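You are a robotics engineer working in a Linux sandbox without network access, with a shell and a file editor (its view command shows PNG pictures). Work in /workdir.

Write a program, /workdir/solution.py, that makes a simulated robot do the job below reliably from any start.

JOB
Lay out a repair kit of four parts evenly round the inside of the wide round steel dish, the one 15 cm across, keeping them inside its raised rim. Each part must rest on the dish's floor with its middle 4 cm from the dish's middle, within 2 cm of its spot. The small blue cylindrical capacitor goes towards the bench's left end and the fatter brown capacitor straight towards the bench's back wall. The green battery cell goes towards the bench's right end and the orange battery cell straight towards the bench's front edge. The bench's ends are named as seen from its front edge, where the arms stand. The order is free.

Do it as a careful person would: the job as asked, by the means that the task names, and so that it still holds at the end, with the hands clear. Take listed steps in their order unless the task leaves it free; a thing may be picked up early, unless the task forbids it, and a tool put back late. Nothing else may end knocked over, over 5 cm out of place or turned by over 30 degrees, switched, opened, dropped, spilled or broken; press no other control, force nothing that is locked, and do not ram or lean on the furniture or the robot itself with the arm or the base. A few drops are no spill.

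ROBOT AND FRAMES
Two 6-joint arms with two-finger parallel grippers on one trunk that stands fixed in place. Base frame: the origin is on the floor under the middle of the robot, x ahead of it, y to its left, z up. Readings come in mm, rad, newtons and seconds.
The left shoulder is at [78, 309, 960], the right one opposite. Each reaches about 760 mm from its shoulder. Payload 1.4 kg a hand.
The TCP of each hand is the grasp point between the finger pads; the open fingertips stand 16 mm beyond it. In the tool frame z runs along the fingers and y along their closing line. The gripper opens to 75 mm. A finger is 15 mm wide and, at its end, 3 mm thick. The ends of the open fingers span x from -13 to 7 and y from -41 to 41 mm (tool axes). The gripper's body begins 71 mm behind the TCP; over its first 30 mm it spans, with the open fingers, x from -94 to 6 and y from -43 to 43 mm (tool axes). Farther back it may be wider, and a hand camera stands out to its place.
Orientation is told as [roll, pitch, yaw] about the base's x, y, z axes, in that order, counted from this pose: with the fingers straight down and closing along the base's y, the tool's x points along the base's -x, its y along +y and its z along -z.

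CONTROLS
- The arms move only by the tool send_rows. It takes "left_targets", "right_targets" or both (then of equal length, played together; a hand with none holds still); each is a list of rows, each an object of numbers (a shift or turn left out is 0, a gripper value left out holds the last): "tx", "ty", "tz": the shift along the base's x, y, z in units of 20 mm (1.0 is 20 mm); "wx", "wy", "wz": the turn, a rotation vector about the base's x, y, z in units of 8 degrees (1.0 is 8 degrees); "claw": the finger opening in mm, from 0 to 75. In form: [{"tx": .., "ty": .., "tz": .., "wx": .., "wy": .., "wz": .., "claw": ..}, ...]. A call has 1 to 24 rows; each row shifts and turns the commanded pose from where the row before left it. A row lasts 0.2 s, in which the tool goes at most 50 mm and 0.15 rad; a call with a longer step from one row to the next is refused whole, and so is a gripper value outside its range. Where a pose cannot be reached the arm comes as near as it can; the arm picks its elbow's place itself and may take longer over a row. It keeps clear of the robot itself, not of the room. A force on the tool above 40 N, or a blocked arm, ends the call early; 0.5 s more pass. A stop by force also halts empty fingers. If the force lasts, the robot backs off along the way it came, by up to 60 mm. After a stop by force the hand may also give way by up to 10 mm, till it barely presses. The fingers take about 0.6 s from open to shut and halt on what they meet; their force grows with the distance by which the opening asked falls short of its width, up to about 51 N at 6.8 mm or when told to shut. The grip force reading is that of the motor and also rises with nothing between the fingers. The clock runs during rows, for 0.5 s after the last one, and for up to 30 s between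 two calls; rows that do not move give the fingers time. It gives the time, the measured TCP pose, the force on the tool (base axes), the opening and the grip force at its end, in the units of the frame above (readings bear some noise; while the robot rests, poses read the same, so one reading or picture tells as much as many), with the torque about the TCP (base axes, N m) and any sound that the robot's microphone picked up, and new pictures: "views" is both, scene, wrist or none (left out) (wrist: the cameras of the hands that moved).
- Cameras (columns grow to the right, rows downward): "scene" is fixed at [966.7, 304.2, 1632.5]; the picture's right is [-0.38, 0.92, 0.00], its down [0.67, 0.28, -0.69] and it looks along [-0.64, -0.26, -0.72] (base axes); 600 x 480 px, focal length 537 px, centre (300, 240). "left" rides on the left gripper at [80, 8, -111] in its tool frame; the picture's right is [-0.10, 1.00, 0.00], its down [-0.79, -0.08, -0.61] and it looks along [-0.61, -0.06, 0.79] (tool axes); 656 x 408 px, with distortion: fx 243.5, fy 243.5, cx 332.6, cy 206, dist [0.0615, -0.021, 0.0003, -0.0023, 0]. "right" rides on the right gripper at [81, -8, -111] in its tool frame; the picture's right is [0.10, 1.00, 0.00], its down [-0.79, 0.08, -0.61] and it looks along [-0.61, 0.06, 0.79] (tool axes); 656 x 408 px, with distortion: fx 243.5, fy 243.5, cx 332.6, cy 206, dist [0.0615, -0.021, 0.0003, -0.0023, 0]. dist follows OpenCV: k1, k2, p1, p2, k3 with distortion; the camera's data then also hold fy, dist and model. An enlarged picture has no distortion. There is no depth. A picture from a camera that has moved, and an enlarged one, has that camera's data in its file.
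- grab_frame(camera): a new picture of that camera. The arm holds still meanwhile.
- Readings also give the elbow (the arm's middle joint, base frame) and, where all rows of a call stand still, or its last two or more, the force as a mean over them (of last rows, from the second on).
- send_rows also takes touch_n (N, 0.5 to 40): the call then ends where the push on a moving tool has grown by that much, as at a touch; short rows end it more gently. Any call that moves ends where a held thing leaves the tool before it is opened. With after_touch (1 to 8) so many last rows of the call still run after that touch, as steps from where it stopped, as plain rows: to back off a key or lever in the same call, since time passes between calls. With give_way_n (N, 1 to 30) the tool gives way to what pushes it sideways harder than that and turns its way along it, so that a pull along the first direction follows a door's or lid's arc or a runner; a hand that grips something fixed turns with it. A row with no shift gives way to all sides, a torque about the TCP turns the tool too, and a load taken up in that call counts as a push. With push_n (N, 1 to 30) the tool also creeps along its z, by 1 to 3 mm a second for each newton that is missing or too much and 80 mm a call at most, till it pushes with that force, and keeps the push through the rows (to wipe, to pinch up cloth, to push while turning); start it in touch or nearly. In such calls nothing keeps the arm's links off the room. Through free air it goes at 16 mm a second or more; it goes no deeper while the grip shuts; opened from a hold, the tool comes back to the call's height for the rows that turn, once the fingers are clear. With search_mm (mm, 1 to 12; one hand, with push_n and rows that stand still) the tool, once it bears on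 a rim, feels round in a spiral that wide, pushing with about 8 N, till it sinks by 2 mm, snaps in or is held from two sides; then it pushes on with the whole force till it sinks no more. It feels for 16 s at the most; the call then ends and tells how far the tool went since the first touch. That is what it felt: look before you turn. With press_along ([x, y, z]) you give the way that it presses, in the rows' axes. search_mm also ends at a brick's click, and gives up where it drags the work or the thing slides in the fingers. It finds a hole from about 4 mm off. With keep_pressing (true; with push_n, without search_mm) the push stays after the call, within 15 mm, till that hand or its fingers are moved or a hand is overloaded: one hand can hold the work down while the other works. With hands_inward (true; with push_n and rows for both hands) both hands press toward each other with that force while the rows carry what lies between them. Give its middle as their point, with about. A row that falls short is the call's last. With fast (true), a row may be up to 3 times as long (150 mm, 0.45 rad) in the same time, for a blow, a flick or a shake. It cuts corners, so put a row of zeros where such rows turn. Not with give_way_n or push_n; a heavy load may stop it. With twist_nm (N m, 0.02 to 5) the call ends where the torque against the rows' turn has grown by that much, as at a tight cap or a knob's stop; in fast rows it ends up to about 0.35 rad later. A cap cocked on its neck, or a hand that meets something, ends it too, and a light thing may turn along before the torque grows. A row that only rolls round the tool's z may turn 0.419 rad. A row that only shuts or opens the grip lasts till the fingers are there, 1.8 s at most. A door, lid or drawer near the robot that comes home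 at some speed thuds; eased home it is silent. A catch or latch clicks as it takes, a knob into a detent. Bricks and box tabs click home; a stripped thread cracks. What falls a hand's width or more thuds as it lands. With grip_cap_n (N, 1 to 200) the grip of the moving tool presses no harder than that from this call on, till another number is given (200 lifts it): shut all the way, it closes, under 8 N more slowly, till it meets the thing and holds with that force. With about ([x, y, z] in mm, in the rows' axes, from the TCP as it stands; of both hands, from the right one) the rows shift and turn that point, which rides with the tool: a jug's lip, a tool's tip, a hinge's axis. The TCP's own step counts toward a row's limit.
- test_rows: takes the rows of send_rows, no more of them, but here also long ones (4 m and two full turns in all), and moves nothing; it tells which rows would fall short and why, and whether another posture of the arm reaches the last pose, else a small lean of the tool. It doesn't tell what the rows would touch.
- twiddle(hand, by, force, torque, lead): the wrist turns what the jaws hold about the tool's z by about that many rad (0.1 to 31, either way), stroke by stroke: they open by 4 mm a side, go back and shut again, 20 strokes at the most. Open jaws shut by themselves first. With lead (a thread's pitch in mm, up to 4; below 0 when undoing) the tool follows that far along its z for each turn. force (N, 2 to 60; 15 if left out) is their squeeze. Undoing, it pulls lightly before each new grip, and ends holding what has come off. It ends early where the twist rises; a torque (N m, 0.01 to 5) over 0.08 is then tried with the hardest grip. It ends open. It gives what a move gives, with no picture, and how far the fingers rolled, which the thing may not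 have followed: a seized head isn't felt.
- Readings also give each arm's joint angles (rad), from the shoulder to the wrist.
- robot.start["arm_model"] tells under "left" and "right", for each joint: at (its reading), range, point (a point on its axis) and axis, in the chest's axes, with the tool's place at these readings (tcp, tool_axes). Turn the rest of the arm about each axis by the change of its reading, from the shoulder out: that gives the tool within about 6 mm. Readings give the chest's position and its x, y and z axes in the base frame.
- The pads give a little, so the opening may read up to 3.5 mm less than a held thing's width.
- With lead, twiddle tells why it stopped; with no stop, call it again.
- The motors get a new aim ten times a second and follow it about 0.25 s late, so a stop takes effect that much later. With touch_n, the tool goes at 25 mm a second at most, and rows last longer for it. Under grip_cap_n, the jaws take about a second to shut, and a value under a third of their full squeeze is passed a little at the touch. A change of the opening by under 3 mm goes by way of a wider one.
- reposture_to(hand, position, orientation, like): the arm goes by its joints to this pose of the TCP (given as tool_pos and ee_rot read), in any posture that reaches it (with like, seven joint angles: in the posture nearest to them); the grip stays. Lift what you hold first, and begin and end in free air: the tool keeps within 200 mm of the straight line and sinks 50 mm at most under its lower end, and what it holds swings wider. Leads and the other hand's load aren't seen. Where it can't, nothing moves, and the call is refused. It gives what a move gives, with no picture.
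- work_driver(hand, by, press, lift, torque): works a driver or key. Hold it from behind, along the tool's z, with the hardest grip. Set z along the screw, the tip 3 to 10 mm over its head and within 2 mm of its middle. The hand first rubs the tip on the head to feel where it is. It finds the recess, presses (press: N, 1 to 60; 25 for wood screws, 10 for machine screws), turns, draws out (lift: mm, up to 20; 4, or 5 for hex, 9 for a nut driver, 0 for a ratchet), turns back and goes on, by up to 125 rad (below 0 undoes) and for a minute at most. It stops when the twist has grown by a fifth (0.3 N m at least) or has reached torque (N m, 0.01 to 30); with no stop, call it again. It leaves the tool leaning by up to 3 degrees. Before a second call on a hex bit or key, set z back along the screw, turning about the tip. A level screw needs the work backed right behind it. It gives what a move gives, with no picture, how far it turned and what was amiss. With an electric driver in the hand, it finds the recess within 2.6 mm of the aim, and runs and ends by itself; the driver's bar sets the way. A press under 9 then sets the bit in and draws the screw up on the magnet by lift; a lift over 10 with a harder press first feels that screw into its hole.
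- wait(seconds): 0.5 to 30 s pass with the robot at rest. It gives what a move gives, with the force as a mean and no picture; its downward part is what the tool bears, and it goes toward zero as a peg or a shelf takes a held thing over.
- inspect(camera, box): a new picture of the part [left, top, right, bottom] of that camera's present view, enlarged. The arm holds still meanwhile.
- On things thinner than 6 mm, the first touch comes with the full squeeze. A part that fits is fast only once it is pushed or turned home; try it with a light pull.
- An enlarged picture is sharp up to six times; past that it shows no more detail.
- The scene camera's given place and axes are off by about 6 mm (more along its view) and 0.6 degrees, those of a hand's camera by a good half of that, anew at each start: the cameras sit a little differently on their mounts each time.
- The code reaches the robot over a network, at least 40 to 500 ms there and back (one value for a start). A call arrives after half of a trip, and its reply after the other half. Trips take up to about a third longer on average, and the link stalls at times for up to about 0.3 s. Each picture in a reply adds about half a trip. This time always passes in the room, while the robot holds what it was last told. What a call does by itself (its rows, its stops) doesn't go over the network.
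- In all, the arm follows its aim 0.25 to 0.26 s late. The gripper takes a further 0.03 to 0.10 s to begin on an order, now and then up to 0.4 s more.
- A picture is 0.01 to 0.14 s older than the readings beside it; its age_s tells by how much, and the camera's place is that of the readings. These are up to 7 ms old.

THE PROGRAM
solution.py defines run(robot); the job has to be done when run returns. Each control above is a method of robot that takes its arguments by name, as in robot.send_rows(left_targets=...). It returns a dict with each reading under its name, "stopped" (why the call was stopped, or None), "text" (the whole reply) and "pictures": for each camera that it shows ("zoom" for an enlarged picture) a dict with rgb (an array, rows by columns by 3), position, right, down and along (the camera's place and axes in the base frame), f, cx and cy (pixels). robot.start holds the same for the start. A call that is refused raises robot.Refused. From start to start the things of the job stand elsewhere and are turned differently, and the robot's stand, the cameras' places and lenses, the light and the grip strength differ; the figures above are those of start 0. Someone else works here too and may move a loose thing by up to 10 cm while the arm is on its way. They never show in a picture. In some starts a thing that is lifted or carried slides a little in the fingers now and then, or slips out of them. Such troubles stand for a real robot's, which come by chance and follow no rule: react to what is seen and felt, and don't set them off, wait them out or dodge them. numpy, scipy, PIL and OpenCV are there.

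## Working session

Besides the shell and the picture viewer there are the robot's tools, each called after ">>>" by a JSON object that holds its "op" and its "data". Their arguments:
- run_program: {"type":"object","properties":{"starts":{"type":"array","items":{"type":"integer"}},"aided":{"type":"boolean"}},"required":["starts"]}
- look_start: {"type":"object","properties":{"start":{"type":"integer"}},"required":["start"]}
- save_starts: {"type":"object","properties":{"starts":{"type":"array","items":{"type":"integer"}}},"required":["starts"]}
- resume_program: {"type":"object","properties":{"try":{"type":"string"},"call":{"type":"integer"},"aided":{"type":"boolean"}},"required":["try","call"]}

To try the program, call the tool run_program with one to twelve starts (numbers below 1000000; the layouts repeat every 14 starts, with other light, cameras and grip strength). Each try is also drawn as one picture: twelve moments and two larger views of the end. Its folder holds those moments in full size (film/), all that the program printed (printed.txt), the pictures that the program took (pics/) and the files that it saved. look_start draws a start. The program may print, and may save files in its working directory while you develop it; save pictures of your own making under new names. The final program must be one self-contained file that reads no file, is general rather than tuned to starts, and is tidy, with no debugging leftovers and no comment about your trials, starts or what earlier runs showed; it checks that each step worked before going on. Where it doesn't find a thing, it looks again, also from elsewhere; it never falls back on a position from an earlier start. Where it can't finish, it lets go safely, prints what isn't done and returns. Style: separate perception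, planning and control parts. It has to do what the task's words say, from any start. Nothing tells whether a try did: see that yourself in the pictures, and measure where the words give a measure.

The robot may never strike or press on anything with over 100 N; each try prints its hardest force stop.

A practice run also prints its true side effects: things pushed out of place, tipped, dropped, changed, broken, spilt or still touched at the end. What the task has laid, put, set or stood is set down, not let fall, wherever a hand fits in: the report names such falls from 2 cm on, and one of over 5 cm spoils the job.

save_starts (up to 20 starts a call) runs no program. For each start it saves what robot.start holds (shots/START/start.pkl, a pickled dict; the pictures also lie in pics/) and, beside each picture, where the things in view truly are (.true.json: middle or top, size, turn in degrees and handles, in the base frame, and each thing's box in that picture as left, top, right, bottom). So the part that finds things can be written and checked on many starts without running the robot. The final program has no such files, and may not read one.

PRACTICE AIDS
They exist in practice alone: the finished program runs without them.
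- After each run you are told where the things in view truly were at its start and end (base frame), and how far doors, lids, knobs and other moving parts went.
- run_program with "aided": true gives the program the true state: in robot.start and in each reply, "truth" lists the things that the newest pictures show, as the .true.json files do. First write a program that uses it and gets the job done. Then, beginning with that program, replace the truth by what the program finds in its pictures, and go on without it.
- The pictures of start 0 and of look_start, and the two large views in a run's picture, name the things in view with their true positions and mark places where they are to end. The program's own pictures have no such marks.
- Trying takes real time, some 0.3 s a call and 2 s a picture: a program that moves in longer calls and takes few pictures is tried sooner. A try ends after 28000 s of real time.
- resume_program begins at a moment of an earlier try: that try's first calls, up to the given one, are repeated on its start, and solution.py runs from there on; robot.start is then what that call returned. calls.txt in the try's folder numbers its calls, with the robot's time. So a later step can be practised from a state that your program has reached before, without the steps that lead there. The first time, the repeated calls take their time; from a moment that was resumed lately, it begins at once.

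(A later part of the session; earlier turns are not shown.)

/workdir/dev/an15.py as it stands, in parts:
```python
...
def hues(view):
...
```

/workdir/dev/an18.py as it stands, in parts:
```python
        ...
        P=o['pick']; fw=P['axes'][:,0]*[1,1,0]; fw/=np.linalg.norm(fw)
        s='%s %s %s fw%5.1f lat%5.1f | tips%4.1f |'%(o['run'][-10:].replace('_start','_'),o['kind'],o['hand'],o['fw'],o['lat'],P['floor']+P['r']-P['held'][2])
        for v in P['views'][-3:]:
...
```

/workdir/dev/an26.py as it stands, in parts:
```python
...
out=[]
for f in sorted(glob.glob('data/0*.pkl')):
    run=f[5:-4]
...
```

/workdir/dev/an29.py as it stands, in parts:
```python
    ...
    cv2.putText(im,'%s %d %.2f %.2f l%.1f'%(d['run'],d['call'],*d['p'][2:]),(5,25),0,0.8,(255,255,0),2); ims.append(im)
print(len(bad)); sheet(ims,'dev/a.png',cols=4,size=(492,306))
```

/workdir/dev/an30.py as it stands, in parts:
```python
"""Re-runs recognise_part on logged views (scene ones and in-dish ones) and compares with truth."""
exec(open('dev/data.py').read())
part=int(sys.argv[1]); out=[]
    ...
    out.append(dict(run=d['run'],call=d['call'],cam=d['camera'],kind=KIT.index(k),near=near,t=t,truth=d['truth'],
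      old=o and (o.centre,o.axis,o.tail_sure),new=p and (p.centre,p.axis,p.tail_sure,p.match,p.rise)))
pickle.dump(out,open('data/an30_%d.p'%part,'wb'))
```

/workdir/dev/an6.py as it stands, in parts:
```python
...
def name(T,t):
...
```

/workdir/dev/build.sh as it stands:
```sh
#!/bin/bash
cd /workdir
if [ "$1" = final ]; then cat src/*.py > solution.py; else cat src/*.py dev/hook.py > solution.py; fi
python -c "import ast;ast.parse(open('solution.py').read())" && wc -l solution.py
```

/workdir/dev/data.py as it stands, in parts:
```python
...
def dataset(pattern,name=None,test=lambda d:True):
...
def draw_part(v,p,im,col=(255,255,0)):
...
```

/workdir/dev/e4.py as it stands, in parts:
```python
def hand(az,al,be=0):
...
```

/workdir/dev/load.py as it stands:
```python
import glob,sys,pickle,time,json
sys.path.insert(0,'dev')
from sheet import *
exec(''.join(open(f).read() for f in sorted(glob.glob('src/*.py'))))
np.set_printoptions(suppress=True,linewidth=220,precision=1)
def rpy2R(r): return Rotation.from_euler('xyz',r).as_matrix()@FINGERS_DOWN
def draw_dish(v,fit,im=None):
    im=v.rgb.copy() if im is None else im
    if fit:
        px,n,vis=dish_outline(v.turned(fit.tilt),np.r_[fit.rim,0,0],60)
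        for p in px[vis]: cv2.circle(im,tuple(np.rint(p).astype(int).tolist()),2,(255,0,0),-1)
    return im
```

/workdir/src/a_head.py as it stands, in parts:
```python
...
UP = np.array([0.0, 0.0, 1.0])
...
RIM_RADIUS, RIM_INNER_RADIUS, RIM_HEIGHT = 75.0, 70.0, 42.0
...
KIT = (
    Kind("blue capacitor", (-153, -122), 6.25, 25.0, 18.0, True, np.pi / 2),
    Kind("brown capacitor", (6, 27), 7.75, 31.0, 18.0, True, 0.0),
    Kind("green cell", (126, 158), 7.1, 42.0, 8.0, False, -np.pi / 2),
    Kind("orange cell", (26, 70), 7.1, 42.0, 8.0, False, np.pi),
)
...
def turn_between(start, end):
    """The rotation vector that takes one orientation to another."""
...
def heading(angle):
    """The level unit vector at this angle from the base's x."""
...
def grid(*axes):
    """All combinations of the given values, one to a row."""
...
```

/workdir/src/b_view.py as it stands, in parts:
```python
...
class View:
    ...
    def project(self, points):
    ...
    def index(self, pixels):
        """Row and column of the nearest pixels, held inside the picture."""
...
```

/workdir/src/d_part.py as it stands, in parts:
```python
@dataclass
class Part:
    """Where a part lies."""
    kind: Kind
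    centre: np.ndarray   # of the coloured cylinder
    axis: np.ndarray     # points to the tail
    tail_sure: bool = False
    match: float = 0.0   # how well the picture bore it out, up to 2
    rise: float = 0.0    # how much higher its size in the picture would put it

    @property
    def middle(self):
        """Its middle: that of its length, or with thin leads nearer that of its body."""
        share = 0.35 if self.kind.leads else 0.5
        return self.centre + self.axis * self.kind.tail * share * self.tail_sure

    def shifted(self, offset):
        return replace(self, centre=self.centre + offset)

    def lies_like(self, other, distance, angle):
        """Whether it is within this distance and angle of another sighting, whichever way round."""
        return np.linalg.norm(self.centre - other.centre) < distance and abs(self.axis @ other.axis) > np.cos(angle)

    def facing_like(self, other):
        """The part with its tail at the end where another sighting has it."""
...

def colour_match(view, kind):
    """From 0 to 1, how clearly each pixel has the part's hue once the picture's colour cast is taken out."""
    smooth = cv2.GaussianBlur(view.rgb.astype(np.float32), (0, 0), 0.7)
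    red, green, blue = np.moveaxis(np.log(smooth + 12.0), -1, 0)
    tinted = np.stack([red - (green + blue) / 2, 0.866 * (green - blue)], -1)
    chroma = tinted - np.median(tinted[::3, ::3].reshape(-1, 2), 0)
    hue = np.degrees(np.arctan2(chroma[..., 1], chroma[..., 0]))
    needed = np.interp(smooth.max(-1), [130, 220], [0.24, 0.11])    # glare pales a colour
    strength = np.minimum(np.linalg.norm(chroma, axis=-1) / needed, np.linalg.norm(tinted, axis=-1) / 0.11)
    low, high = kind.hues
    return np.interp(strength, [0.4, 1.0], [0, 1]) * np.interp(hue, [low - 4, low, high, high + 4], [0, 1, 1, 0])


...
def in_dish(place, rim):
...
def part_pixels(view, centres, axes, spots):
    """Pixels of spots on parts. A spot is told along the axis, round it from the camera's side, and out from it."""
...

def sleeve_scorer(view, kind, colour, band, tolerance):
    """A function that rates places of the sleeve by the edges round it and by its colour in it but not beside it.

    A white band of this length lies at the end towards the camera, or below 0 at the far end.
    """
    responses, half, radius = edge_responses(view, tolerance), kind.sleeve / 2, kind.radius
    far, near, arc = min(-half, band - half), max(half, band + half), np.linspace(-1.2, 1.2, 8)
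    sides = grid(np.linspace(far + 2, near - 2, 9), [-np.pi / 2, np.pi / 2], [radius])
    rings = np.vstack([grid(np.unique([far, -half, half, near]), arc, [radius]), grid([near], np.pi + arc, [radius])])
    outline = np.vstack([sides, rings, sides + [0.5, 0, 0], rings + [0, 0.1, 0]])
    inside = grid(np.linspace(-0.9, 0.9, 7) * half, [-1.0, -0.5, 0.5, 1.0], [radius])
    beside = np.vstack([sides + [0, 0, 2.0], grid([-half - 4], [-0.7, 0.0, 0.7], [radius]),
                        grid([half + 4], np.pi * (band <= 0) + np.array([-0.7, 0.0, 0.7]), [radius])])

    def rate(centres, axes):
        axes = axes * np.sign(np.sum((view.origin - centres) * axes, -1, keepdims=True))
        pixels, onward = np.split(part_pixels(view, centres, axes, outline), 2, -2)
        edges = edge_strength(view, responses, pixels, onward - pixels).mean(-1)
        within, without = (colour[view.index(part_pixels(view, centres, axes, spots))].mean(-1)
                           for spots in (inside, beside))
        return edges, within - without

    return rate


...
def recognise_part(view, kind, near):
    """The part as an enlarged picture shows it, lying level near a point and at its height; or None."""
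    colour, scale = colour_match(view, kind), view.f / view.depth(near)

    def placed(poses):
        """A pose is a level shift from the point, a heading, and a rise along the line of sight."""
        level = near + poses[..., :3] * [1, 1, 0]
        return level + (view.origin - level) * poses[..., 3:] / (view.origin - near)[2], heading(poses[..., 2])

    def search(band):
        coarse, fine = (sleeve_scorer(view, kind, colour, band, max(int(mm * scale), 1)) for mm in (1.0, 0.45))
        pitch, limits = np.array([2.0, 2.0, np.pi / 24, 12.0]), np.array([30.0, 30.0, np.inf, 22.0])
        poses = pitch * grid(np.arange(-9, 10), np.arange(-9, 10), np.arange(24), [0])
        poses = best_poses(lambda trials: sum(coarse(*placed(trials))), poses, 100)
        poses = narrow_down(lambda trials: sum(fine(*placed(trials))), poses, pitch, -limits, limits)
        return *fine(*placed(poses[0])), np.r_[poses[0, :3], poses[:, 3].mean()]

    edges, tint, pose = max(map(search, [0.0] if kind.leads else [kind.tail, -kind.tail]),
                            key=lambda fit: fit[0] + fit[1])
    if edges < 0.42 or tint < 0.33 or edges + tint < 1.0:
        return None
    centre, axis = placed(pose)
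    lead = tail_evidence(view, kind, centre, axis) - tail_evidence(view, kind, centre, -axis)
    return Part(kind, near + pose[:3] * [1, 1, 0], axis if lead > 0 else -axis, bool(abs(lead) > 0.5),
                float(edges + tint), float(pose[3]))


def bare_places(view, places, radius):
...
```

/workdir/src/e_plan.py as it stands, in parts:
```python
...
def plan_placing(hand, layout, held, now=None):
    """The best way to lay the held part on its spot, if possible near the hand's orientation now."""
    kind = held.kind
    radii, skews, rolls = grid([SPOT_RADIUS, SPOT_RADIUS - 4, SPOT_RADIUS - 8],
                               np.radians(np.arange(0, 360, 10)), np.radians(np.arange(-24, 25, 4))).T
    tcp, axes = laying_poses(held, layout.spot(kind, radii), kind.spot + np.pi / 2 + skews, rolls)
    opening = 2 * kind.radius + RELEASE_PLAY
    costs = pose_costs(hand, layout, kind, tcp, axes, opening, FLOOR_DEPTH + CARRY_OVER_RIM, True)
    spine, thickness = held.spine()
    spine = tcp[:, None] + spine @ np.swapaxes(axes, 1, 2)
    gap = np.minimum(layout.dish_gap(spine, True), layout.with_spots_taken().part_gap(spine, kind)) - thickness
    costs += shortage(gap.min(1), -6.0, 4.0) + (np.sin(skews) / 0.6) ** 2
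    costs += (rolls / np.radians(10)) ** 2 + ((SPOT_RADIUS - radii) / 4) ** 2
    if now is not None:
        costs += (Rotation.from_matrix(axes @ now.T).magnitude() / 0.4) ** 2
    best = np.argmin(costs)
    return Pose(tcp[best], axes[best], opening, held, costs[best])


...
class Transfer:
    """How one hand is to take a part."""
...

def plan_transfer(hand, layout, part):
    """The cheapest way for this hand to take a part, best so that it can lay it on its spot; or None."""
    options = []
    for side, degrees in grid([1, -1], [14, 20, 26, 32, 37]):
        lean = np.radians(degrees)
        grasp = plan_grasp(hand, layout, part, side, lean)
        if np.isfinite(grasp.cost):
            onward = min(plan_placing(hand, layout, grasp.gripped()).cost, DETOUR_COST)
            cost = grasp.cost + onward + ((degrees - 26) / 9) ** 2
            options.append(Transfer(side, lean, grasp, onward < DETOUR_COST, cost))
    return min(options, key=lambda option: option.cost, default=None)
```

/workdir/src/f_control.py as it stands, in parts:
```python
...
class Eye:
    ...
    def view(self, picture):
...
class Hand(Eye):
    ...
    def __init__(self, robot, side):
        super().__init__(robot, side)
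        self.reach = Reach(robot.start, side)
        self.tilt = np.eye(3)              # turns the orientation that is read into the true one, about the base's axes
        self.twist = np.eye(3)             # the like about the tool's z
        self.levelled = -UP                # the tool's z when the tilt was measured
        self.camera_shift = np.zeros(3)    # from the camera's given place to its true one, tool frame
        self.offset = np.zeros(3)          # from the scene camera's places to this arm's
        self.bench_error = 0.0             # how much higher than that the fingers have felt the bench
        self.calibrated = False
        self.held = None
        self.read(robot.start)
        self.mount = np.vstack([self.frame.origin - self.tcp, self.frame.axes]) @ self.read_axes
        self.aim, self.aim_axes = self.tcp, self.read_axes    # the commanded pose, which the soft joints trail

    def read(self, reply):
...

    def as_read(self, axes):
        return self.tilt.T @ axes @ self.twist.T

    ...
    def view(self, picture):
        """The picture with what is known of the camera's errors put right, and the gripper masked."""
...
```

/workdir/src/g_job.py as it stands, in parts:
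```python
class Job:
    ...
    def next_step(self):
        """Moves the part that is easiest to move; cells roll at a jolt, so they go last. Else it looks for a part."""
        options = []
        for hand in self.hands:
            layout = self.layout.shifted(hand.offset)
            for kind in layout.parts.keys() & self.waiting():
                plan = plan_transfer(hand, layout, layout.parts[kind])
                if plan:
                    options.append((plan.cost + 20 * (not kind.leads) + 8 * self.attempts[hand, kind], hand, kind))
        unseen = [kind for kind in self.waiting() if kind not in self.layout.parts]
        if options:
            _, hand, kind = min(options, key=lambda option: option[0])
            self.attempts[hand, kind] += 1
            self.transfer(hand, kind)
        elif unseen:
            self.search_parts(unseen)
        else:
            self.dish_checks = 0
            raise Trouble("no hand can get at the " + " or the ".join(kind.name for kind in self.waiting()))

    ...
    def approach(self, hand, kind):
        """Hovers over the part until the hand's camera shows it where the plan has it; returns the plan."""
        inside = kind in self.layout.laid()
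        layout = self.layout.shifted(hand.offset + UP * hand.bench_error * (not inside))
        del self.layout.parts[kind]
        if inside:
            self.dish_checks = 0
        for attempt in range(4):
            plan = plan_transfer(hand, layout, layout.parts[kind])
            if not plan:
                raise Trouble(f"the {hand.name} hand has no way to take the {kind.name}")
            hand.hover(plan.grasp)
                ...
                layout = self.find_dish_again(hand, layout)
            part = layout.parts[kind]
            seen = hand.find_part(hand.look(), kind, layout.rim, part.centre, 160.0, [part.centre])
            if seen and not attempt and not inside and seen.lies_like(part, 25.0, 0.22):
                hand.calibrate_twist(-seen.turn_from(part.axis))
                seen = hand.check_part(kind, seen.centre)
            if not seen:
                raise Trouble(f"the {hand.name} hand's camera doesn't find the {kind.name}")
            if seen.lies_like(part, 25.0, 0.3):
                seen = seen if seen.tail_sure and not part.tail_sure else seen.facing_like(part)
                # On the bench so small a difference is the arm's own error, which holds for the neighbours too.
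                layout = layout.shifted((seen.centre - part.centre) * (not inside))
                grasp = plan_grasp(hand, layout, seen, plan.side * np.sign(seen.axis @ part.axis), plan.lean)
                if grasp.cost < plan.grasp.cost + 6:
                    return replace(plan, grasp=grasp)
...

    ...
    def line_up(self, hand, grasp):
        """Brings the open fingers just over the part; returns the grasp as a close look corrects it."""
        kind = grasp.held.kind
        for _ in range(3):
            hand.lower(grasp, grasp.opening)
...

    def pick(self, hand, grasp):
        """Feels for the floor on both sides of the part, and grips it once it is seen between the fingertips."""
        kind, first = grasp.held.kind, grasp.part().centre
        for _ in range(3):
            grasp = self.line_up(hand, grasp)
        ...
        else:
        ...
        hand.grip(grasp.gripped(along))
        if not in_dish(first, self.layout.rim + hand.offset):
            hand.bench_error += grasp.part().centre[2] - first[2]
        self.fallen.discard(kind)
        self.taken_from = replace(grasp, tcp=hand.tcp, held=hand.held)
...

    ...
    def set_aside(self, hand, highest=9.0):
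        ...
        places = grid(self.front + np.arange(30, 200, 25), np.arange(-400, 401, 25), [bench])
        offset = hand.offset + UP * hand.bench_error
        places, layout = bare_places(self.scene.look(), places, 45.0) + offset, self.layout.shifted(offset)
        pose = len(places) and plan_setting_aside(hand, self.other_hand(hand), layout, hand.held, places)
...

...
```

```bash
cd /workdir && cat dev/sheet.py; cat > dev/an32.py <<'EOF'
exec(open('dev/data.py').read())
ims=[]
for a in sys.argv[1:]:
    run,c=a.split(':')
    for d in dataset(run,'recognise_part',lambda d:d['call']==int(c)):
        v,k,near=d['args']; p=recognise_part(v,k,near); im=v.rgb.copy()
        if p:
            p=replace(p,centre=p.centre+(v.origin-p.centre)*p.rise/(v.origin-p.centre)[2]); draw_part(v,p,im)
        cv2.circle(im,tuple(np.rint(v.project(near)).astype(int).tolist()),4,(0,255,255),-1)
        cv2.putText(im,'%s %s %s'%(a,k.name,p and round(p.match,2)),(5,22),0,.7,(255,255,0),2); ims.append(cv2.resize(im,(480,300)))
while len(ims)%3: ims.append(0*ims[0])
cv2.imwrite('dev/a.png',np.vstack([np.hstack(ims[i:i+3]) for i in range(0,len(ims),3)])[...,::-1])
EOF
python dev/an32.py 009_start7:98 009_start7:114 009_start8:142 009_start9:162 009_start9:163 010_start12:143 010_start12:176 010_start12:251 010_start12:262 010_start9:412 010_start9:424 010_start9:425
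```

```text
import pickle,cv2,numpy as np,sys,glob
def pic(r):
    P=r['pictures']; return P.get('zoom') or P.get('scene') or list(P.values())[0]
def sheet(ims,path,cols=4,size=(492,306)):
    ims=[cv2.resize(i,size,interpolation=cv2.INTER_AREA) for i in ims]
    while len(ims)%cols: ims.append(ims[0]*0)
    cv2.imwrite(path,np.vstack([np.hstack(ims[k:k+cols]) for k in range(0,len(ims),cols)])[:,:,::-1])
```

View /workdir/dev/a.png

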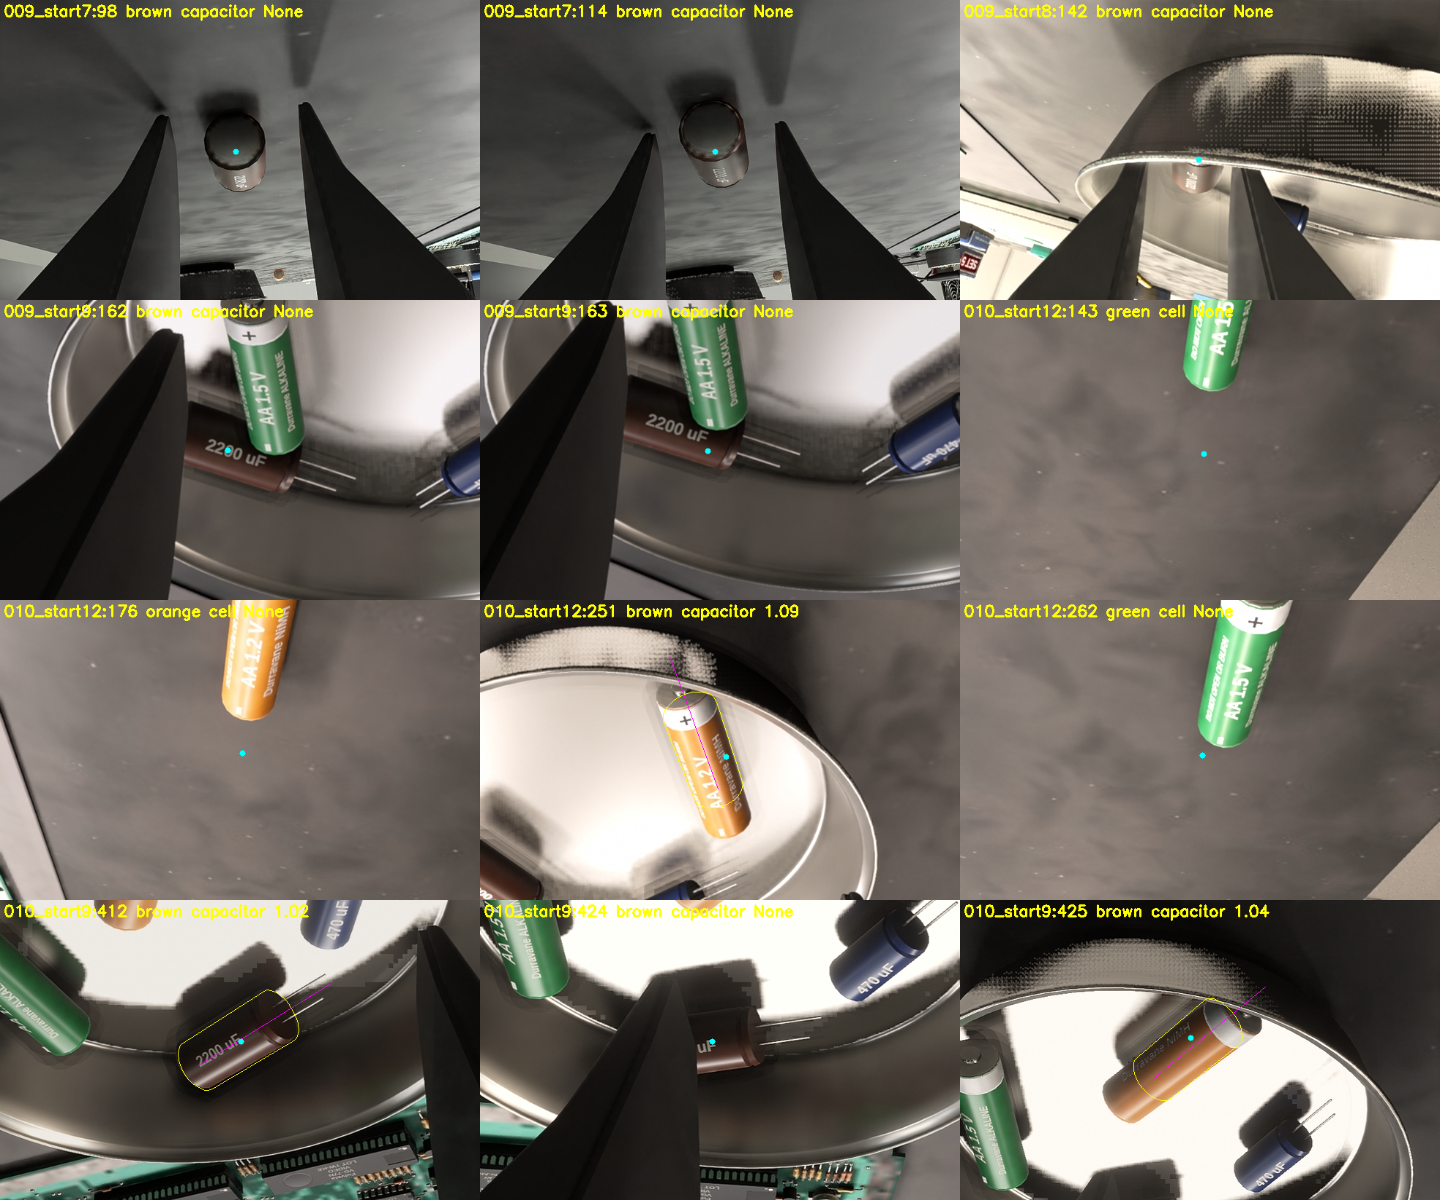

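```bash
cd /workdir && cat > dev/an33.py <<'EOF'
exec(open('dev/data.py').read())
def chroma(view):
    smooth = cv2.GaussianBlur(view.rgb.astype(np.float32), (0, 0), 0.7)
    red, green, blue = np.moveaxis(np.log(smooth + 12.0), -1, 0)
    tinted = np.stack([red - (green + blue) / 2, 0.866 * (green - blue)], -1)
    c = tinted - np.median(tinted[::3, ::3].reshape(-1, 2), 0)
    return np.degrees(np.arctan2(c[..., 1], c[..., 0])), np.linalg.norm(c,axis=-1)
for run in sorted(f[5:-4] for f in glob.glob('data/0*.pkl')):
    if run<'009': continue
    row=[]
    for ki in(1,3):
        H,M,S=[],[],[]
        for d in dataset(run,'recognise_part',lambda d:d['camera']!='scene' and d['args'][1][1]==ki and d['result']):
            v,k,near=d['args']; p=d['result']; h,m=chroma(v)
            sp=grid(np.linspace(-0.9, 0.9, 7) * k.sleeve/2, [-1.0, -0.5, 0.5, 1.0], [k.radius])
            ix=v.index(part_pixels(v,p.centre,p.axis,sp)); ok=m[ix]>.15
            H+=list(h[ix][ok]); M+=list(m[ix][ok]); S.append([colour_match(v,KIT[j])[ix].mean() for j in(1,3)])
        H,M,S=map(np.array,(H,M,S)); b=H<29
        row.append('%s hue %s mag(b) %s share brown %.2f..%.2f orange %.2f..%.2f'%(KIT[ki].name[:3],np.percentile(H,[5,50,95]).round(),np.percentile(M[b],[5,50,95]).round(2).tolist() if b.any() else '',S[:,0].min(),S[:,0].max(),S[:,1].min(),S[:,1].max()))
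    print(run); print('   '+'\n   '.join(row))
EOF
python dev/an33.py
```

```text
009_start5
   bro hue [ 5. 12. 21.] mag(b) [0.16, 0.26, 0.55] share brown 0.65..1.00 orange 0.00..0.01
   ora hue [25. 37. 57.] mag(b) [0.18, 0.39, 0.6] share brown 0.00..0.41 orange 0.83..1.00
009_start7
   bro hue [ 8. 14. 21.] mag(b) [0.16, 0.3, 0.56] share brown 0.39..0.85 orange 0.00..0.05
   ora hue [30. 41. 45.] mag(b) [0.17, 0.22, 0.43] share brown 0.00..0.15 orange 0.82..1.00
009_start8
   bro hue [ 6. 13. 22.] mag(b) [0.17, 0.29, 0.53] share brown 0.63..0.96 orange 0.00..0.07
   ora hue [26. 36. 61.] mag(b) [0.18, 0.36, 0.55] share brown 0.00..0.50 orange 0.63..1.00
009_start9
   bro hue [ 5. 13. 25.] mag(b) [0.18, 0.29, 0.51] share brown 0.47..1.00 orange 0.00..0.08
   ora hue [25. 33. 43.] mag(b) [0.19, 0.32, 0.62] share brown 0.00..0.55 orange 0.63..1.00
010_start11
   bro hue [ 7. 14. 21.] mag(b) [0.16, 0.29, 0.59] share brown 0.51..0.99 orange 0.00..0.04
   ora hue [27. 36. 46.] mag(b) [0.17, 0.27, 0.31] share brown 0.04..0.17 orange 0.80..1.00
010_start12
   bro hue [ 7. 14. 20.] mag(b) [0.17, 0.29, 0.56] share brown 0.64..1.00 orange 0.00..0.01
   ora hue [26. 38. 62.] mag(b) [0.18, 0.36, 0.56] share brown 0.00..0.34 orange 0.60..1.00
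010_start13
   bro hue [ 6. 13. 21.] mag(b) [0.17, 0.29, 0.59] share brown 0.53..1.00 orange 0.00..0.01
   ora hue [26. 37. 50.] mag(b) [0.18, 0.34, 0.5] share brown 0.00..0.39 orange 0.90..1.00
010_start3
   bro hue [ 7. 15. 20.] mag(b) [0.18, 0.33, 0.58] share brown 0.72..1.00 orange 0.00..0.00
   ora hue [26. 38. 49.] mag(b) [0.19, 0.31, 0.51] share brown 0.06..0.46 orange 0.83..1.00
010_start8
   bro hue [ 6. 14. 23.] mag(b) [0.16, 0.28, 0.56] share brown 0.47..0.96 orange 0.00..0.08
   ora hue [26. 39. 68.] mag(b) [0.18, 0.34, 0.58] share brown 0.00..0.24 orange 0.71..0.93
010_start9
   bro hue [ 7. 15. 21.] mag(b) [0.17, 0.31, 0.47] share brown 0.34..1.00 orange 0.00..0.02
   ora hue [28. 37. 43.] mag(b) [0.23, 0.38, 0.51] share brown 0.00..0.32 orange 0.98..1.00
```

```bash
cd /workdir && python dev/an28.py | cut -c1-100; cat > dev/an34.py <<'EOF'
exec(open('dev/load.py').read())
D=sum((pickle.load(open('data/picks_%d.p'%i,'rb')) for i in(0,1)),[])
for name,lo,hi in(('hover',45,200),('appr',8,45)):
    S=[d for d in D if lo<d['h']<=hi]
    r=np.array([KIT[d['kind']].radius for d in S]); fl=np.array([d['floor'] for d in S])
    z0=np.array([d['near'][2] for d in S])-r-fl; zp=np.array([d['p'][0][2] for d in S])-r-fl
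    print(name,len(S),'z0 %.1f±%.1f'%(z0.mean(),z0.std()),'zp %.1f±%.1f'%(zp.mean(),zp.std()),'corr',np.corrcoef(z0,zp)[0,1].round(2))
    for g,t in((0,0),(.5,0),(.7,0),(1,0),(1,2),(1,4),(1,6)):
        dlt=zp+3.5-z0; e=z0+g*np.sign(dlt)*np.maximum(abs(dlt)-t,0); print('  gain',g,'thr',t,'rms %.1f'%np.sqrt(np.mean(e**2)),'range %.1f %.1f'%(e.min(),e.max()))
    for k in range(4):
      for side in (1,-1):
        L=np.array([np.sign(d['p'][1]@heading(np.radians(d['yaw'])))*d['p'][4] for d in S if d['kind']==k and np.sign((d['origin']-d['near'])@heading(np.radians(d['yaw'])))==side])
        if len(L): print('   lead',k,side,len(L),np.percentile(L,[0,10,50,90,100]).round(2).tolist())
EOF
python dev/an34.py
```

```text
t 1.3983509772725766
hover blu +1 n23 z0  1.6±3.0 search -0.9±2.7 refined -0.9±2.7 min match 1.62 (old 0.00) tail wrong o
hover blu -1 n 4 z0 -0.0±0.5 search -8.2±1.0 refined -8.2±1.0 min match 1.68 (old 0.00) tail wrong o
hover bro +1 n13 z0  0.5±2.8 search  1.7±3.1 refined  1.7±3.1 min match 1.55 (old 0.00) tail wrong o
hover bro -1 n12 z0  3.9±2.5 search -6.9±3.3 refined -6.9±3.3 min match 1.57 (old 0.00) tail wrong o
hover gre +1 n22 z0  1.4±3.1 search -5.0±2.1 refined -5.0±2.1 min match 1.51 (old 0.00) tail wrong o
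hover gre -1 n 6 z0  1.5±2.2 search  0.8±3.1 refined  0.8±3.1 min match 1.68 (old 0.00) tail wrong o
hover ora +1 n18 z0  1.1±3.1 search -3.2±3.3 refined -3.2±3.3 min match 1.46 (old 0.00) tail wrong o
hover ora -1 n10 z0 -1.1±1.9 search -2.1±3.1 refined -2.1±3.1 min match 1.68 (old 0.00) tail wrong o
appr blu +1 n19 z0  0.8±3.4 search -1.9±2.6 refined -1.9±2.6 min match 1.49 (old 0.00) tail wrong ol
appr blu -1 n 2 z0 -0.0±0.5 search -9.2±3.7 refined -9.2±3.7 min match 1.67 (old 0.00) tail wrong ol
appr bro +1 n 8 z0  0.3±2.6 search  0.6±4.3 refined  0.6±4.3 min match 1.59 (old 0.00) tail wrong ol
appr bro -1 n 9 z0  2.7±2.6 search -3.8±2.8 refined -3.8±2.8 min match 1.14 (old 0.00) tail wrong ol
appr gre +1 n19 z0  1.0±2.9 search -4.1±2.2 refined -4.1±2.2 min match 1.57 (old 0.00) tail wrong ol
appr gre -1 n 8 z0  1.4±1.7 search  2.3±1.8 refined  2.3±1.8 min match 1.64 (old 0.00) tail wrong ol
appr ora +1 n16 z0  1.4±3.3 search -3.2±3.7 refined -3.2±3.7 min match 1.46 (old 0.00) tail wrong ol
appr ora -1 n 7 z0 -1.5±1.9 search -2.8±3.2 refined -2.8±3.2 min match 1.69 (old 0.00) tail wrong ol
touch blu +1 n16 z0  0.1±0.3 search -3.0±2.3 refined -3.0±2.3 min match 1.19 (old 0.00) tail wrong o
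touch blu -1 n 2 z0  0.3±0.4 search -9.0±0.2 refined -9.0±0.2 min match 1.72 (old 0.00) tail wrong o
touch bro +1 n 5 z0  0.3±0.8 search -1.0±1.8 refined -1.0±1.8 min match 1.36 (old 0.00) tail wrong o
touch bro -1 n 6 z0  0.2±0.3 search -3.0±1.9 refined -3.0±1.9 min match 1.19 (old 0.00) tail wrong o
touch gre +1 n20 z0  0.4±0.9 search -3.9±3.1 refined -3.9±3.1 min match 1.33 (old 0.00) tail wrong o
touch gre -1 n 4 z0  0.3±0.3 search  2.2±1.1 refined  2.2±1.1 min match 1.67 (old 0.00) tail wrong o
touch ora +1 n14 z0  1.0±1.5 search -3.0±2.9 refined -3.0±2.9 min match 1.38 (old 0.00) tail wrong o
touch ora -1 n 4 z0  0.1±0.1 search -1.5±2.4 refined -1.5±2.4 min match 1.62 (old 0.00) tail wrong o
hover 108 z0 1.3±3.0 zp -2.8±4.0 corr -0.06
  gain 0 thr 0 rms 3.3 range -6.2 12.1
  gain 0.5 thr 0 rms 2.6 range -4.7 6.7
  gain 0.7 thr 0 rms 3.0 range -5.4 8.2
  gain 1 thr 0 rms 4.1 range -10.8 10.3
  gain 1 thr 2 rms 3.1 range -8.8 8.3
  gain 1 thr 4 rms 2.7 range -6.8 6.5
  gain 1 thr 6 rms 2.7 range -6.2 6.5
   lead 0 1 23 [0.79, 2.81, 3.68, 4.45, 4.74]
   lead 0 -1 4 [2.18, 2.27, 2.73, 3.02, 3.04]
   lead 1 1 13 [1.46, 2.11, 3.19, 3.54, 3.62]
   lead 1 -1 12 [0.48, 0.75, 1.1, 2.21, 2.26]
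   lead 2 1 22 [0.7, 0.83, 1.44, 2.1, 3.93]
   lead 2 -1 6 [1.87, 2.38, 3.08, 3.55, 3.59]
   lead 3 1 18 [0.7, 0.86, 1.14, 1.5, 3.22]
   lead 3 -1 10 [1.94, 2.76, 3.03, 3.31, 3.35]
appr 88 z0 1.0±3.0 zp -2.4±3.7 corr 0.12
  gain 0 thr 0 rms 3.2 range -6.2 12.1
  gain 0.5 thr 0 rms 2.7 range -5.6 6.6
  gain 0.7 thr 0 rms 3.0 range -7.2 6.0
  gain 1 thr 0 rms 3.8 range -9.5 8.6
  gain 1 thr 2 rms 3.1 range -7.5 6.6
  gain 1 thr 4 rms 2.8 range -6.2 6.5
  gain 1 thr 6 rms 2.8 range -6.2 7.0
   lead 0 1 19 [0.45, 1.68, 2.94, 4.21, 4.36]
   lead 0 -1 2 [2.03, 2.07, 2.22, 2.38, 2.41]
   lead 1 1 8 [0.9, 1.69, 2.22, 3.6, 3.69]
   lead 1 -1 9 [-0.15, -0.13, 0.59, 1.04, 1.41]
   lead 2 1 19 [0.56, 0.86, 1.19, 2.05, 2.97]
   lead 2 -1 8 [1.86, 1.91, 2.06, 3.16, 3.49]
   lead 3 1 16 [-1.33, 0.1, 1.14, 1.33, 1.42]
   lead 3 -1 7 [2.71, 2.8, 2.96, 3.44, 3.62]
```

```bash
cd /workdir && python - <<'EOF'
import re
def sub(f,a,b):
    s=open(f).read(); assert s.count(a)==1,(f,a,s.count(a)); open(f,'w').write(s.replace(a,b))
f='src/d_part.py'
sub(f,'''def sleeve_scorer(''','''def sleeve_spots(kind):
    """Spots spread over the side of the sleeve that faces the camera."""
    return grid(np.linspace(-0.45, 0.45, 7) * kind.sleeve, [-1.0, -0.5, 0.5, 1.0], [kind.radius])


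def sleeve_scorer(''')
sub(f,'''    inside = grid(np.linspace(-0.9, 0.9, 7) * half, [-1.0, -0.5, 0.5, 1.0], [radius])
''','''    inside = sleeve_spots(kind)
''')
sub(f,'''    if edges < 0.42 or tint < 0.33 or edges + tint < 1.0:
        return None
    centre, axis = placed(pose)
''','''    centre, axis = placed(pose)
    sleeve = view.index(part_pixels(view, centre, axis, sleeve_spots(kind)))
    foreign = max(np.mean(np.maximum(colour_match(view, other) - colour, 0)[sleeve]) for other in KIT)
    if edges < 0.42 or tint < 0.33 or edges + tint < 1.0 or foreign > 0.2:
        return None
''')
sub(f,'''    return Part(kind, near + pose[:3] * [1, 1, 0], axis if lead > 0 else -axis, bool(abs(lead) > 0.5),
                float(edges + tint), float(pose[3]))''','''    level = near + pose[:3] * [1, 1, 0]
    rise = pose[3] - np.clip(pose[3], *RISE_DOUBT)
    return Part(kind, level, axis if lead > 0 else -axis, bool(abs(lead) > 0.5), float(edges + tint),
                rise * (view.origin - level) / (view.origin - level)[2])''')
sub(f,'''    rise: float = 0.0    # how much higher its size in the picture would put it
''','''    nearer: np.ndarray = 0.0    # the shift along the line of sight that its size in the picture calls for
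''')
sub(f,'''    centre: np.ndarray   # of the coloured cylinder
    axis: np.ndarray     # points to the tail
    tail_sure: bool = False
    match: float = 0.0   # how well the picture bore it out, up to 2
''','''    centre: np.ndarray          # of the coloured cylinder
    axis: np.ndarray            # points to the tail
    tail_sure: bool = False
    match: float = 0.0          # how well the picture bore it out, up to 2
''')
sub(f,'''@dataclass
class Part:''','''RISE_DOUBT = (-8.5, 1.5)    # errors of height that a part's size in a picture can't tell from none


@dataclass
class Part:''')
f='src/e_plan.py'
sub(f,'''def plan_transfer(hand, layout, part):
    """The cheapest way for this hand to take a part, best so that it can lay it on its spot; or None."""''','''def plan_transfer(hand, layout, part, now=None):
    """The cheapest way to take a part, best so as to lay it on its spot and near the orientation now; or None."""''')
sub(f,'''            options.append(Transfer(''','''            if now is not None:
                cost += 4 * np.linalg.norm(turn_between(now, grasp.axes))
            options.append(Transfer(''')
f='src/f_control.py'
sub(f,'''        self.bench_error = 0.0             # how much higher than that the fingers have felt the bench
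''','''        self.bench_lift = None             # the like for the bench's height, once the fingers have felt it
''')
sub(f,'''    def as_read(self, axes):''','''    @property
    def bench_offset(self):
        return self.offset if self.bench_lift is None else np.r_[self.offset[:2], self.bench_lift]

    def as_read(self, axes):''')
f='src/g_job.py'
sub(f,'''        layout = self.layout.shifted(hand.offset + UP * hand.bench_error * (not inside))''','''        layout = self.layout.shifted(hand.offset if inside else hand.bench_offset)''')
sub(f,'''            plan = plan_transfer(hand, layout, layout.parts[kind])
            if not plan:
                raise''','''            plan = plan_transfer(hand, layout, layout.parts[kind], hand.axes if attempt else None)
            if not plan:
                raise''')
sub(f,'''            if seen.lies_like(part, 25.0, 0.3):
                seen = seen if seen.tail_sure and not part.tail_sure else seen.facing_like(part)
''','''            if not inside:
                seen, layout = seen.shifted(seen.nearer), layout.shifted(UP * seen.nearer)
                part = layout.parts[kind]
            if seen.lies_like(part, 25.0, 0.3):
                seen = seen if seen.tail_sure and not inside else seen.facing_like(part)
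''')
sub(f,'''        kind, first = grasp.held.kind, grasp.part().centre
''','''        kind = grasp.held.kind
''')
sub(f,'''        if not in_dish(first, self.layout.rim + hand.offset):
            hand.bench_error += grasp.part().centre[2] - first[2]
''','''        if not in_dish(hand.tcp, self.layout.rim + hand.offset):
            hand.bench_lift = grasp.part().centre[2] - kind.radius - (self.layout.rim[2] - RIM_HEIGHT)
''')
sub(f,'''        offset = hand.offset + UP * hand.bench_error
''','''        offset = hand.bench_offset
''')
EOF
sed -i 's/p.tail_sure,p.match,p.rise/p.tail_sure,p.match,p.nearer[2]/' dev/an30.py
(OMP_NUM_THREADS=1 python dev/an30.py 0 & OMP_NUM_THREADS=1 python dev/an30.py 1; wait); python dev/an31.py
```

```text
279
279
t 1.3868166050176038
009_start5 294 left green cell dist 13 MOVED old (array([ 453.7, -114.8,  858.7]), [-0.93, 0.35, 0.0], True) new (array([ 448.6, -112.4,  858.7]), [-0.93, 0.37, 0.0], False, 1.46, np.float64(14.5))
009_start5 295 left orange cell dist 11  TAIL old (array([401.4, -69.2, 858.7]), [0.02, -1.0, -0.0], True) new (array([401.7, -67.3, 858.7]), [0.03, -1.0, -0.0], True, 1.65, np.float64(6.9))
009_start7 98 left brown capacitor dist 23  MISS old None new None
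009_start7 114 left brown capacitor dist 14  MISS old None new None
009_start8 142 right brown capacitor dist 3  MISS old None new None
009_start9 162 right brown capacitor dist 16  MISS old None new None
009_start9 163 right brown capacitor dist 11  MISS old None new None
009_start9 297 right blue capacitor dist 4 DIFF MISS old (array([562.3, 112.1, 867.8]), [1.0, -0.1, 0.0], True) new None
009_start9 298 right blue capacitor dist 9 DIFF MISS old (array([562.3, 112.5, 867.8]), [0.99, -0.1, -0.0], True) new None
009_start9 299 right blue capacitor dist 10 DIFF MISS old (array([562.5, 112.6, 867.8]), [0.99, -0.11, -0.0], True) new None
009_start9 320 left orange cell dist 5  TAIL old (array([533.9,  76.9, 878.1]), [0.78, 0.63, 0.0], False) new (array([534.7,  77.5, 878.1]), [0.78, 0.63, 0.0], True, 1.65, np.float64(0.0))
010_start12 143 right green cell dist 18  MISS old None new None
010_start12 157 right green cell dist 18  MISS old None new None
010_start12 176 right orange cell dist 19  MISS old None new None
010_start12 262 right green cell dist 16  MISS old None new None
010_start9 412 left brown capacitor dist 20 DIFF old None new (array([676.5,  88. , 881.7]), [-0.36, 0.93, 0.0], True, 1.02, np.float64(0.0))
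010_start9 414 left orange cell dist 20  TAIL old (array([601.5,  98.2, 880.2]), [0.78, -0.62, -0.0], True) new (array([602.1,  97.3, 880.2]), [0.79, -0.61, -0.0], True, 1.73, np.float64(0.0))
010_start9 424 left brown capacitor dist 21  MISS old None new None
010_start9 450 left orange cell dist 13  TAIL old (array([601.7,  98.2, 879.7]), [0.78, -0.63, -0.0], True) new (array([602.4,  97.5, 879.7]), [0.79, -0.62, -0.0], True, 1.72, np.float64(0.0))
0 0 65 match min 1.19 mean 1.68 rise -0.7±2.2 sure 0.89
0 1 66 match min 1.02 mean 1.39 rise -1.3±3.5 sure 0.95
0 2 51 match min 1.33 mean 1.68 rise 0.1±2.2 sure 0.98
0 3 35 match min 1.62 mean 1.71 rise 0.1±1.2 sure 0.71
1 0 10 match min 1.55 mean 1.61 rise -3.2±5.2 sure 1.0
1 1 11 match min 1.53 mean 1.61 rise -2.6±4.9 sure 1.0
1 2 11 match min 1.74 mean 1.80 rise -1.6±2.5 sure 1.0
1 3 11 match min 1.69 mean 1.78 rise -2.2±4.3 sure 1.0
```

```bash
cd /workdir && sed -i 's/p=replace(p,centre=p.centre+(v.origin-p.centre)\*p.rise\/(v.origin-p.centre)\[2\])/p=p.shifted(p.nearer)/' dev/an32.py && python dev/an32.py 009_start9:297 009_start9:299 009_start5:294 009_start5:295 010_start9:414 009_start9:320
```

```text
(no output)
```

View /workdir/dev/a.png

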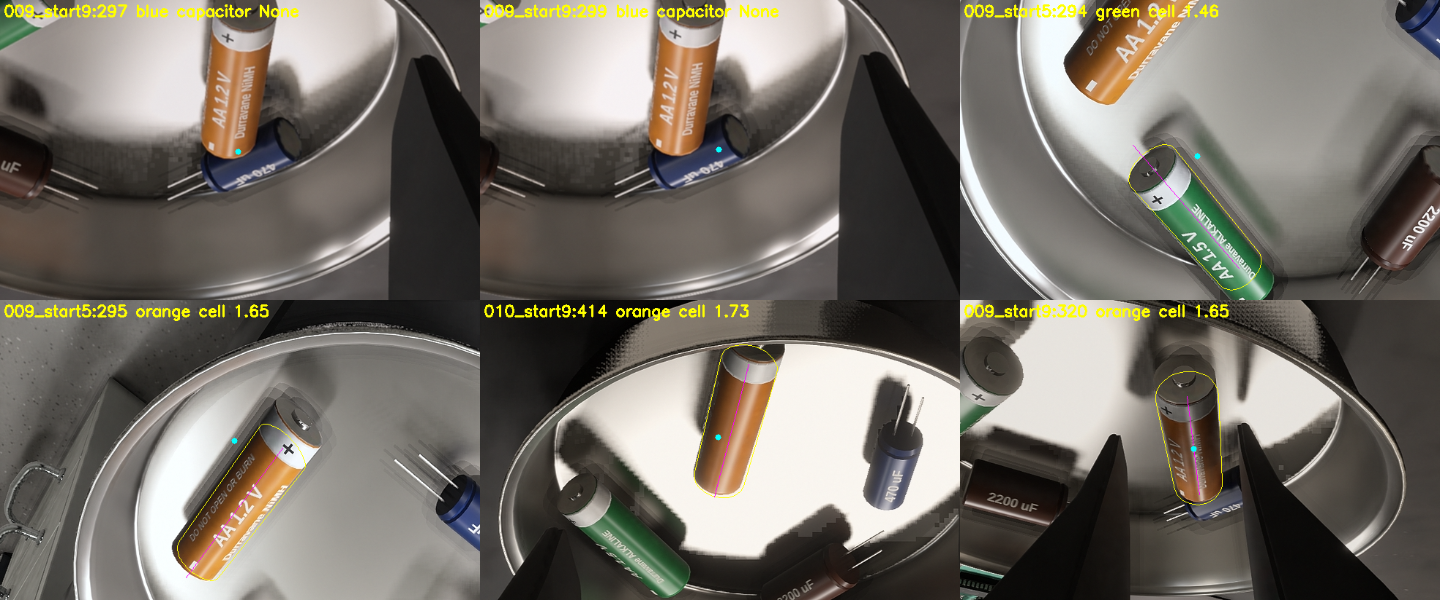

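```bash
cd /workdir && cat > dev/ed.py <<'EOF'
def sub(f,a,b):
    f='/workdir/src/'+f; s=open(f).read(); assert s.count(a)==1,(f,a,s.count(a)); open(f,'w').write(s.replace(a,b))
EOF
python - <<'EOF'
exec(open('/workdir/dev/ed.py').read())
f='d_part.py'
sub(f,'def colour_match(view, kind):','def colour_match(view, kind, slack=0.0):')
sub(f,'    low, high = kind.hues\n','    low, high = kind.hues[0] - slack, kind.hues[1] + slack\n')
sub(f,'''    foreign = max(np.mean(np.maximum(colour_match(view, other) - colour, 0)[sleeve]) for other in KIT)
    if edges < 0.42 or tint < 0.33 or edges + tint < 1.0 or foreign > 0.2:
''','''    off_hue = np.mean((colour_match(view, kind, 45.0) - colour)[sleeve])
    if edges < 0.42 or tint < 0.33 or edges + tint < 1.0 or off_hue > 0.2:
''')
EOF
cat > dev/an35.py <<'EOF'
exec(open('dev/data.py').read())
R={}
for run in sorted(f[5:-4] for f in glob.glob('data/0*.pkl')):
    for d in dataset(run,'recognise_part',lambda d:d['result']):
        v,k,near=d['args']; p=d['result']
        ix=v.index(part_pixels(v,p.centre,p.axis,sleeve_spots(k)))
        R.setdefault((d['camera']=='scene',k.name),[]).append(((colour_match(v,k,45.)-colour_match(v,k))[ix].mean(),run,d['call']))
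for k,x in sorted(R.items()): print(k,len(x),[(round(float(a),2),b,c) for a,b,c in sorted(x)[-4:]])
EOF
python dev/an35.py; python dev/an32.py 010_start12:251 010_start9:425 009_start9:297; python - <<'EOF'
import os; os.chdir('/workdir')
exec(open('dev/data.py').read())
for run,c in(('010_start12',251),('010_start9',425),('009_start9',297)):
    for d in dataset(run,'recognise_part',lambda d:d['call']==c): print(recognise_part(*d['args']))
EOF
```

```text
None
None
Part(kind=Kind(name='blue capacitor', hues=(-153, -122), radius=6.25, sleeve=25.0, tail=18.0, leads=True, spot=1.5707963267948966), centre=array([563.5, 112.7, 867.8]), axis=array([ 1. , -0.1,  0. ]), tail_sure=True, match=1.3649104166894206, nearer=array([ 5.1,  5.1, -5.1]))Traceback (most recent call last):
  File "/workdir/dev/an35.py", line 5, in <module>
    v,k,near=d['args']; p=d['result']
    ^^^^^^^^
ValueError: too many values to unpack (expected 3)
```

```bash
cd /workdir && sed -i "s/v,k,near=d\['args'\]; p=d\['result'\]/v,k,near=d['args'][:3]; p=d['result']/" dev/an35.py && python dev/an35.py
```

```text
(False, 'blue capacitor') 147 [(0.0, '010_start9', 306), (0.0, '010_start9', 411), (0.0, '010_start9', 447), (0.01, '009_start9', 214)]
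(False, 'brown capacitor') 169 [(0.13, '008_start9', 294), (0.13, '008_start9', 295), (0.15, '008_start9', 355), (0.28, '008_start9', 296)]
(False, 'green cell') 143 [(0.07, '010_start8', 154), (0.11, '010_start8', 153), (0.14, '007_start2', 66), (0.17, '009_start8', 180)]
(False, 'orange cell') 141 [(0.12, '009_start8', 252), (0.12, '009_start8', 286), (0.13, '009_start8', 226), (0.15, '009_start8', 256)]
(True, 'blue capacitor') 28 [(0.0, '010_start3', 5), (0.0, '010_start3', 70), (0.0, '010_start8', 5), (0.0, '010_start9', 5)]
(True, 'brown capacitor') 50 [(0.01, '007_start1', 269), (0.01, '007_start1', 252), (0.01, '007_start1', 6), (0.02, '007_start1', 105)]
(True, 'green cell') 69 [(0.04, '007_start0', 53), (0.05, '007_start1', 253), (0.05, '007_start1', 231), (0.06, '007_start1', 271)]
(True, 'orange cell') 79 [(0.02, '007_start0', 217), (0.02, '007_start0', 8), (0.03, '007_start0', 54), (0.2, '007_start1', 318)]
```

```bash
cd /workdir && python - <<'EOF'
import os; os.chdir('/workdir')
exec(open('dev/data.py').read())
src=open('src/d_part.py').read().replace("    if edges < 0.42","    print('edges %.2f tint %.2f off %.2f'%(edges,tint,off_hue))\n    if edges < 0.42"); exec(src)
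for run,c in(('010_start12',251),('010_start9',425),('008_start9',296),('007_start1',318)):
    for d in dataset(run,'recognise_part',lambda d:d['call']==c): print(run,c,recognise_part(*d['args'][:3]) is None)
EOF
python dev/an32.py 008_start9:296 009_start8:180 009_start8:256
```

```text
edges 0.65 tint 0.44 off 0.43
010_start12 251 True
edges 0.62 tint 0.42 off 0.56
010_start9 425 True
edges 0.73 tint 0.56 off 0.34
008_start9 296 True
edges 0.71 tint 0.00 off 0.00
007_start1 318 True
```

View /workdir/dev/a.png

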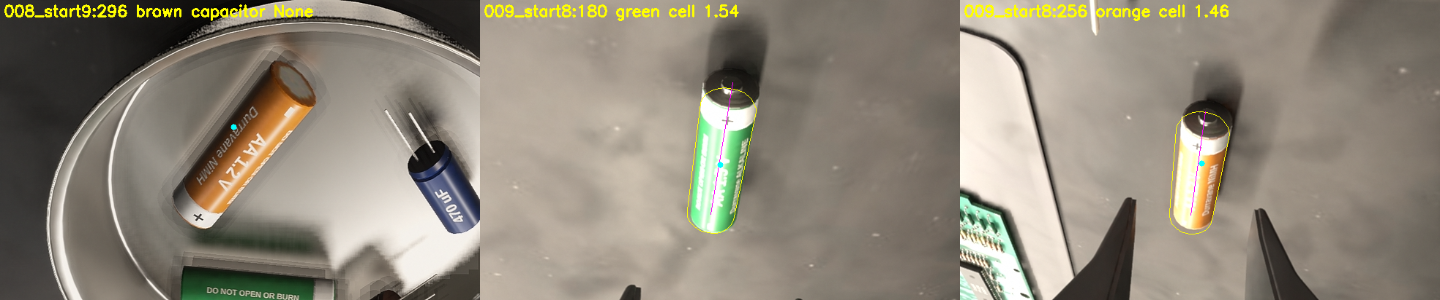

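```bash
cd /workdir && sed -i 's/off_hue > 0.2:/off_hue > 0.26:/' src/d_part.py && dev/build.sh
```

```text
1495 solution.py
```

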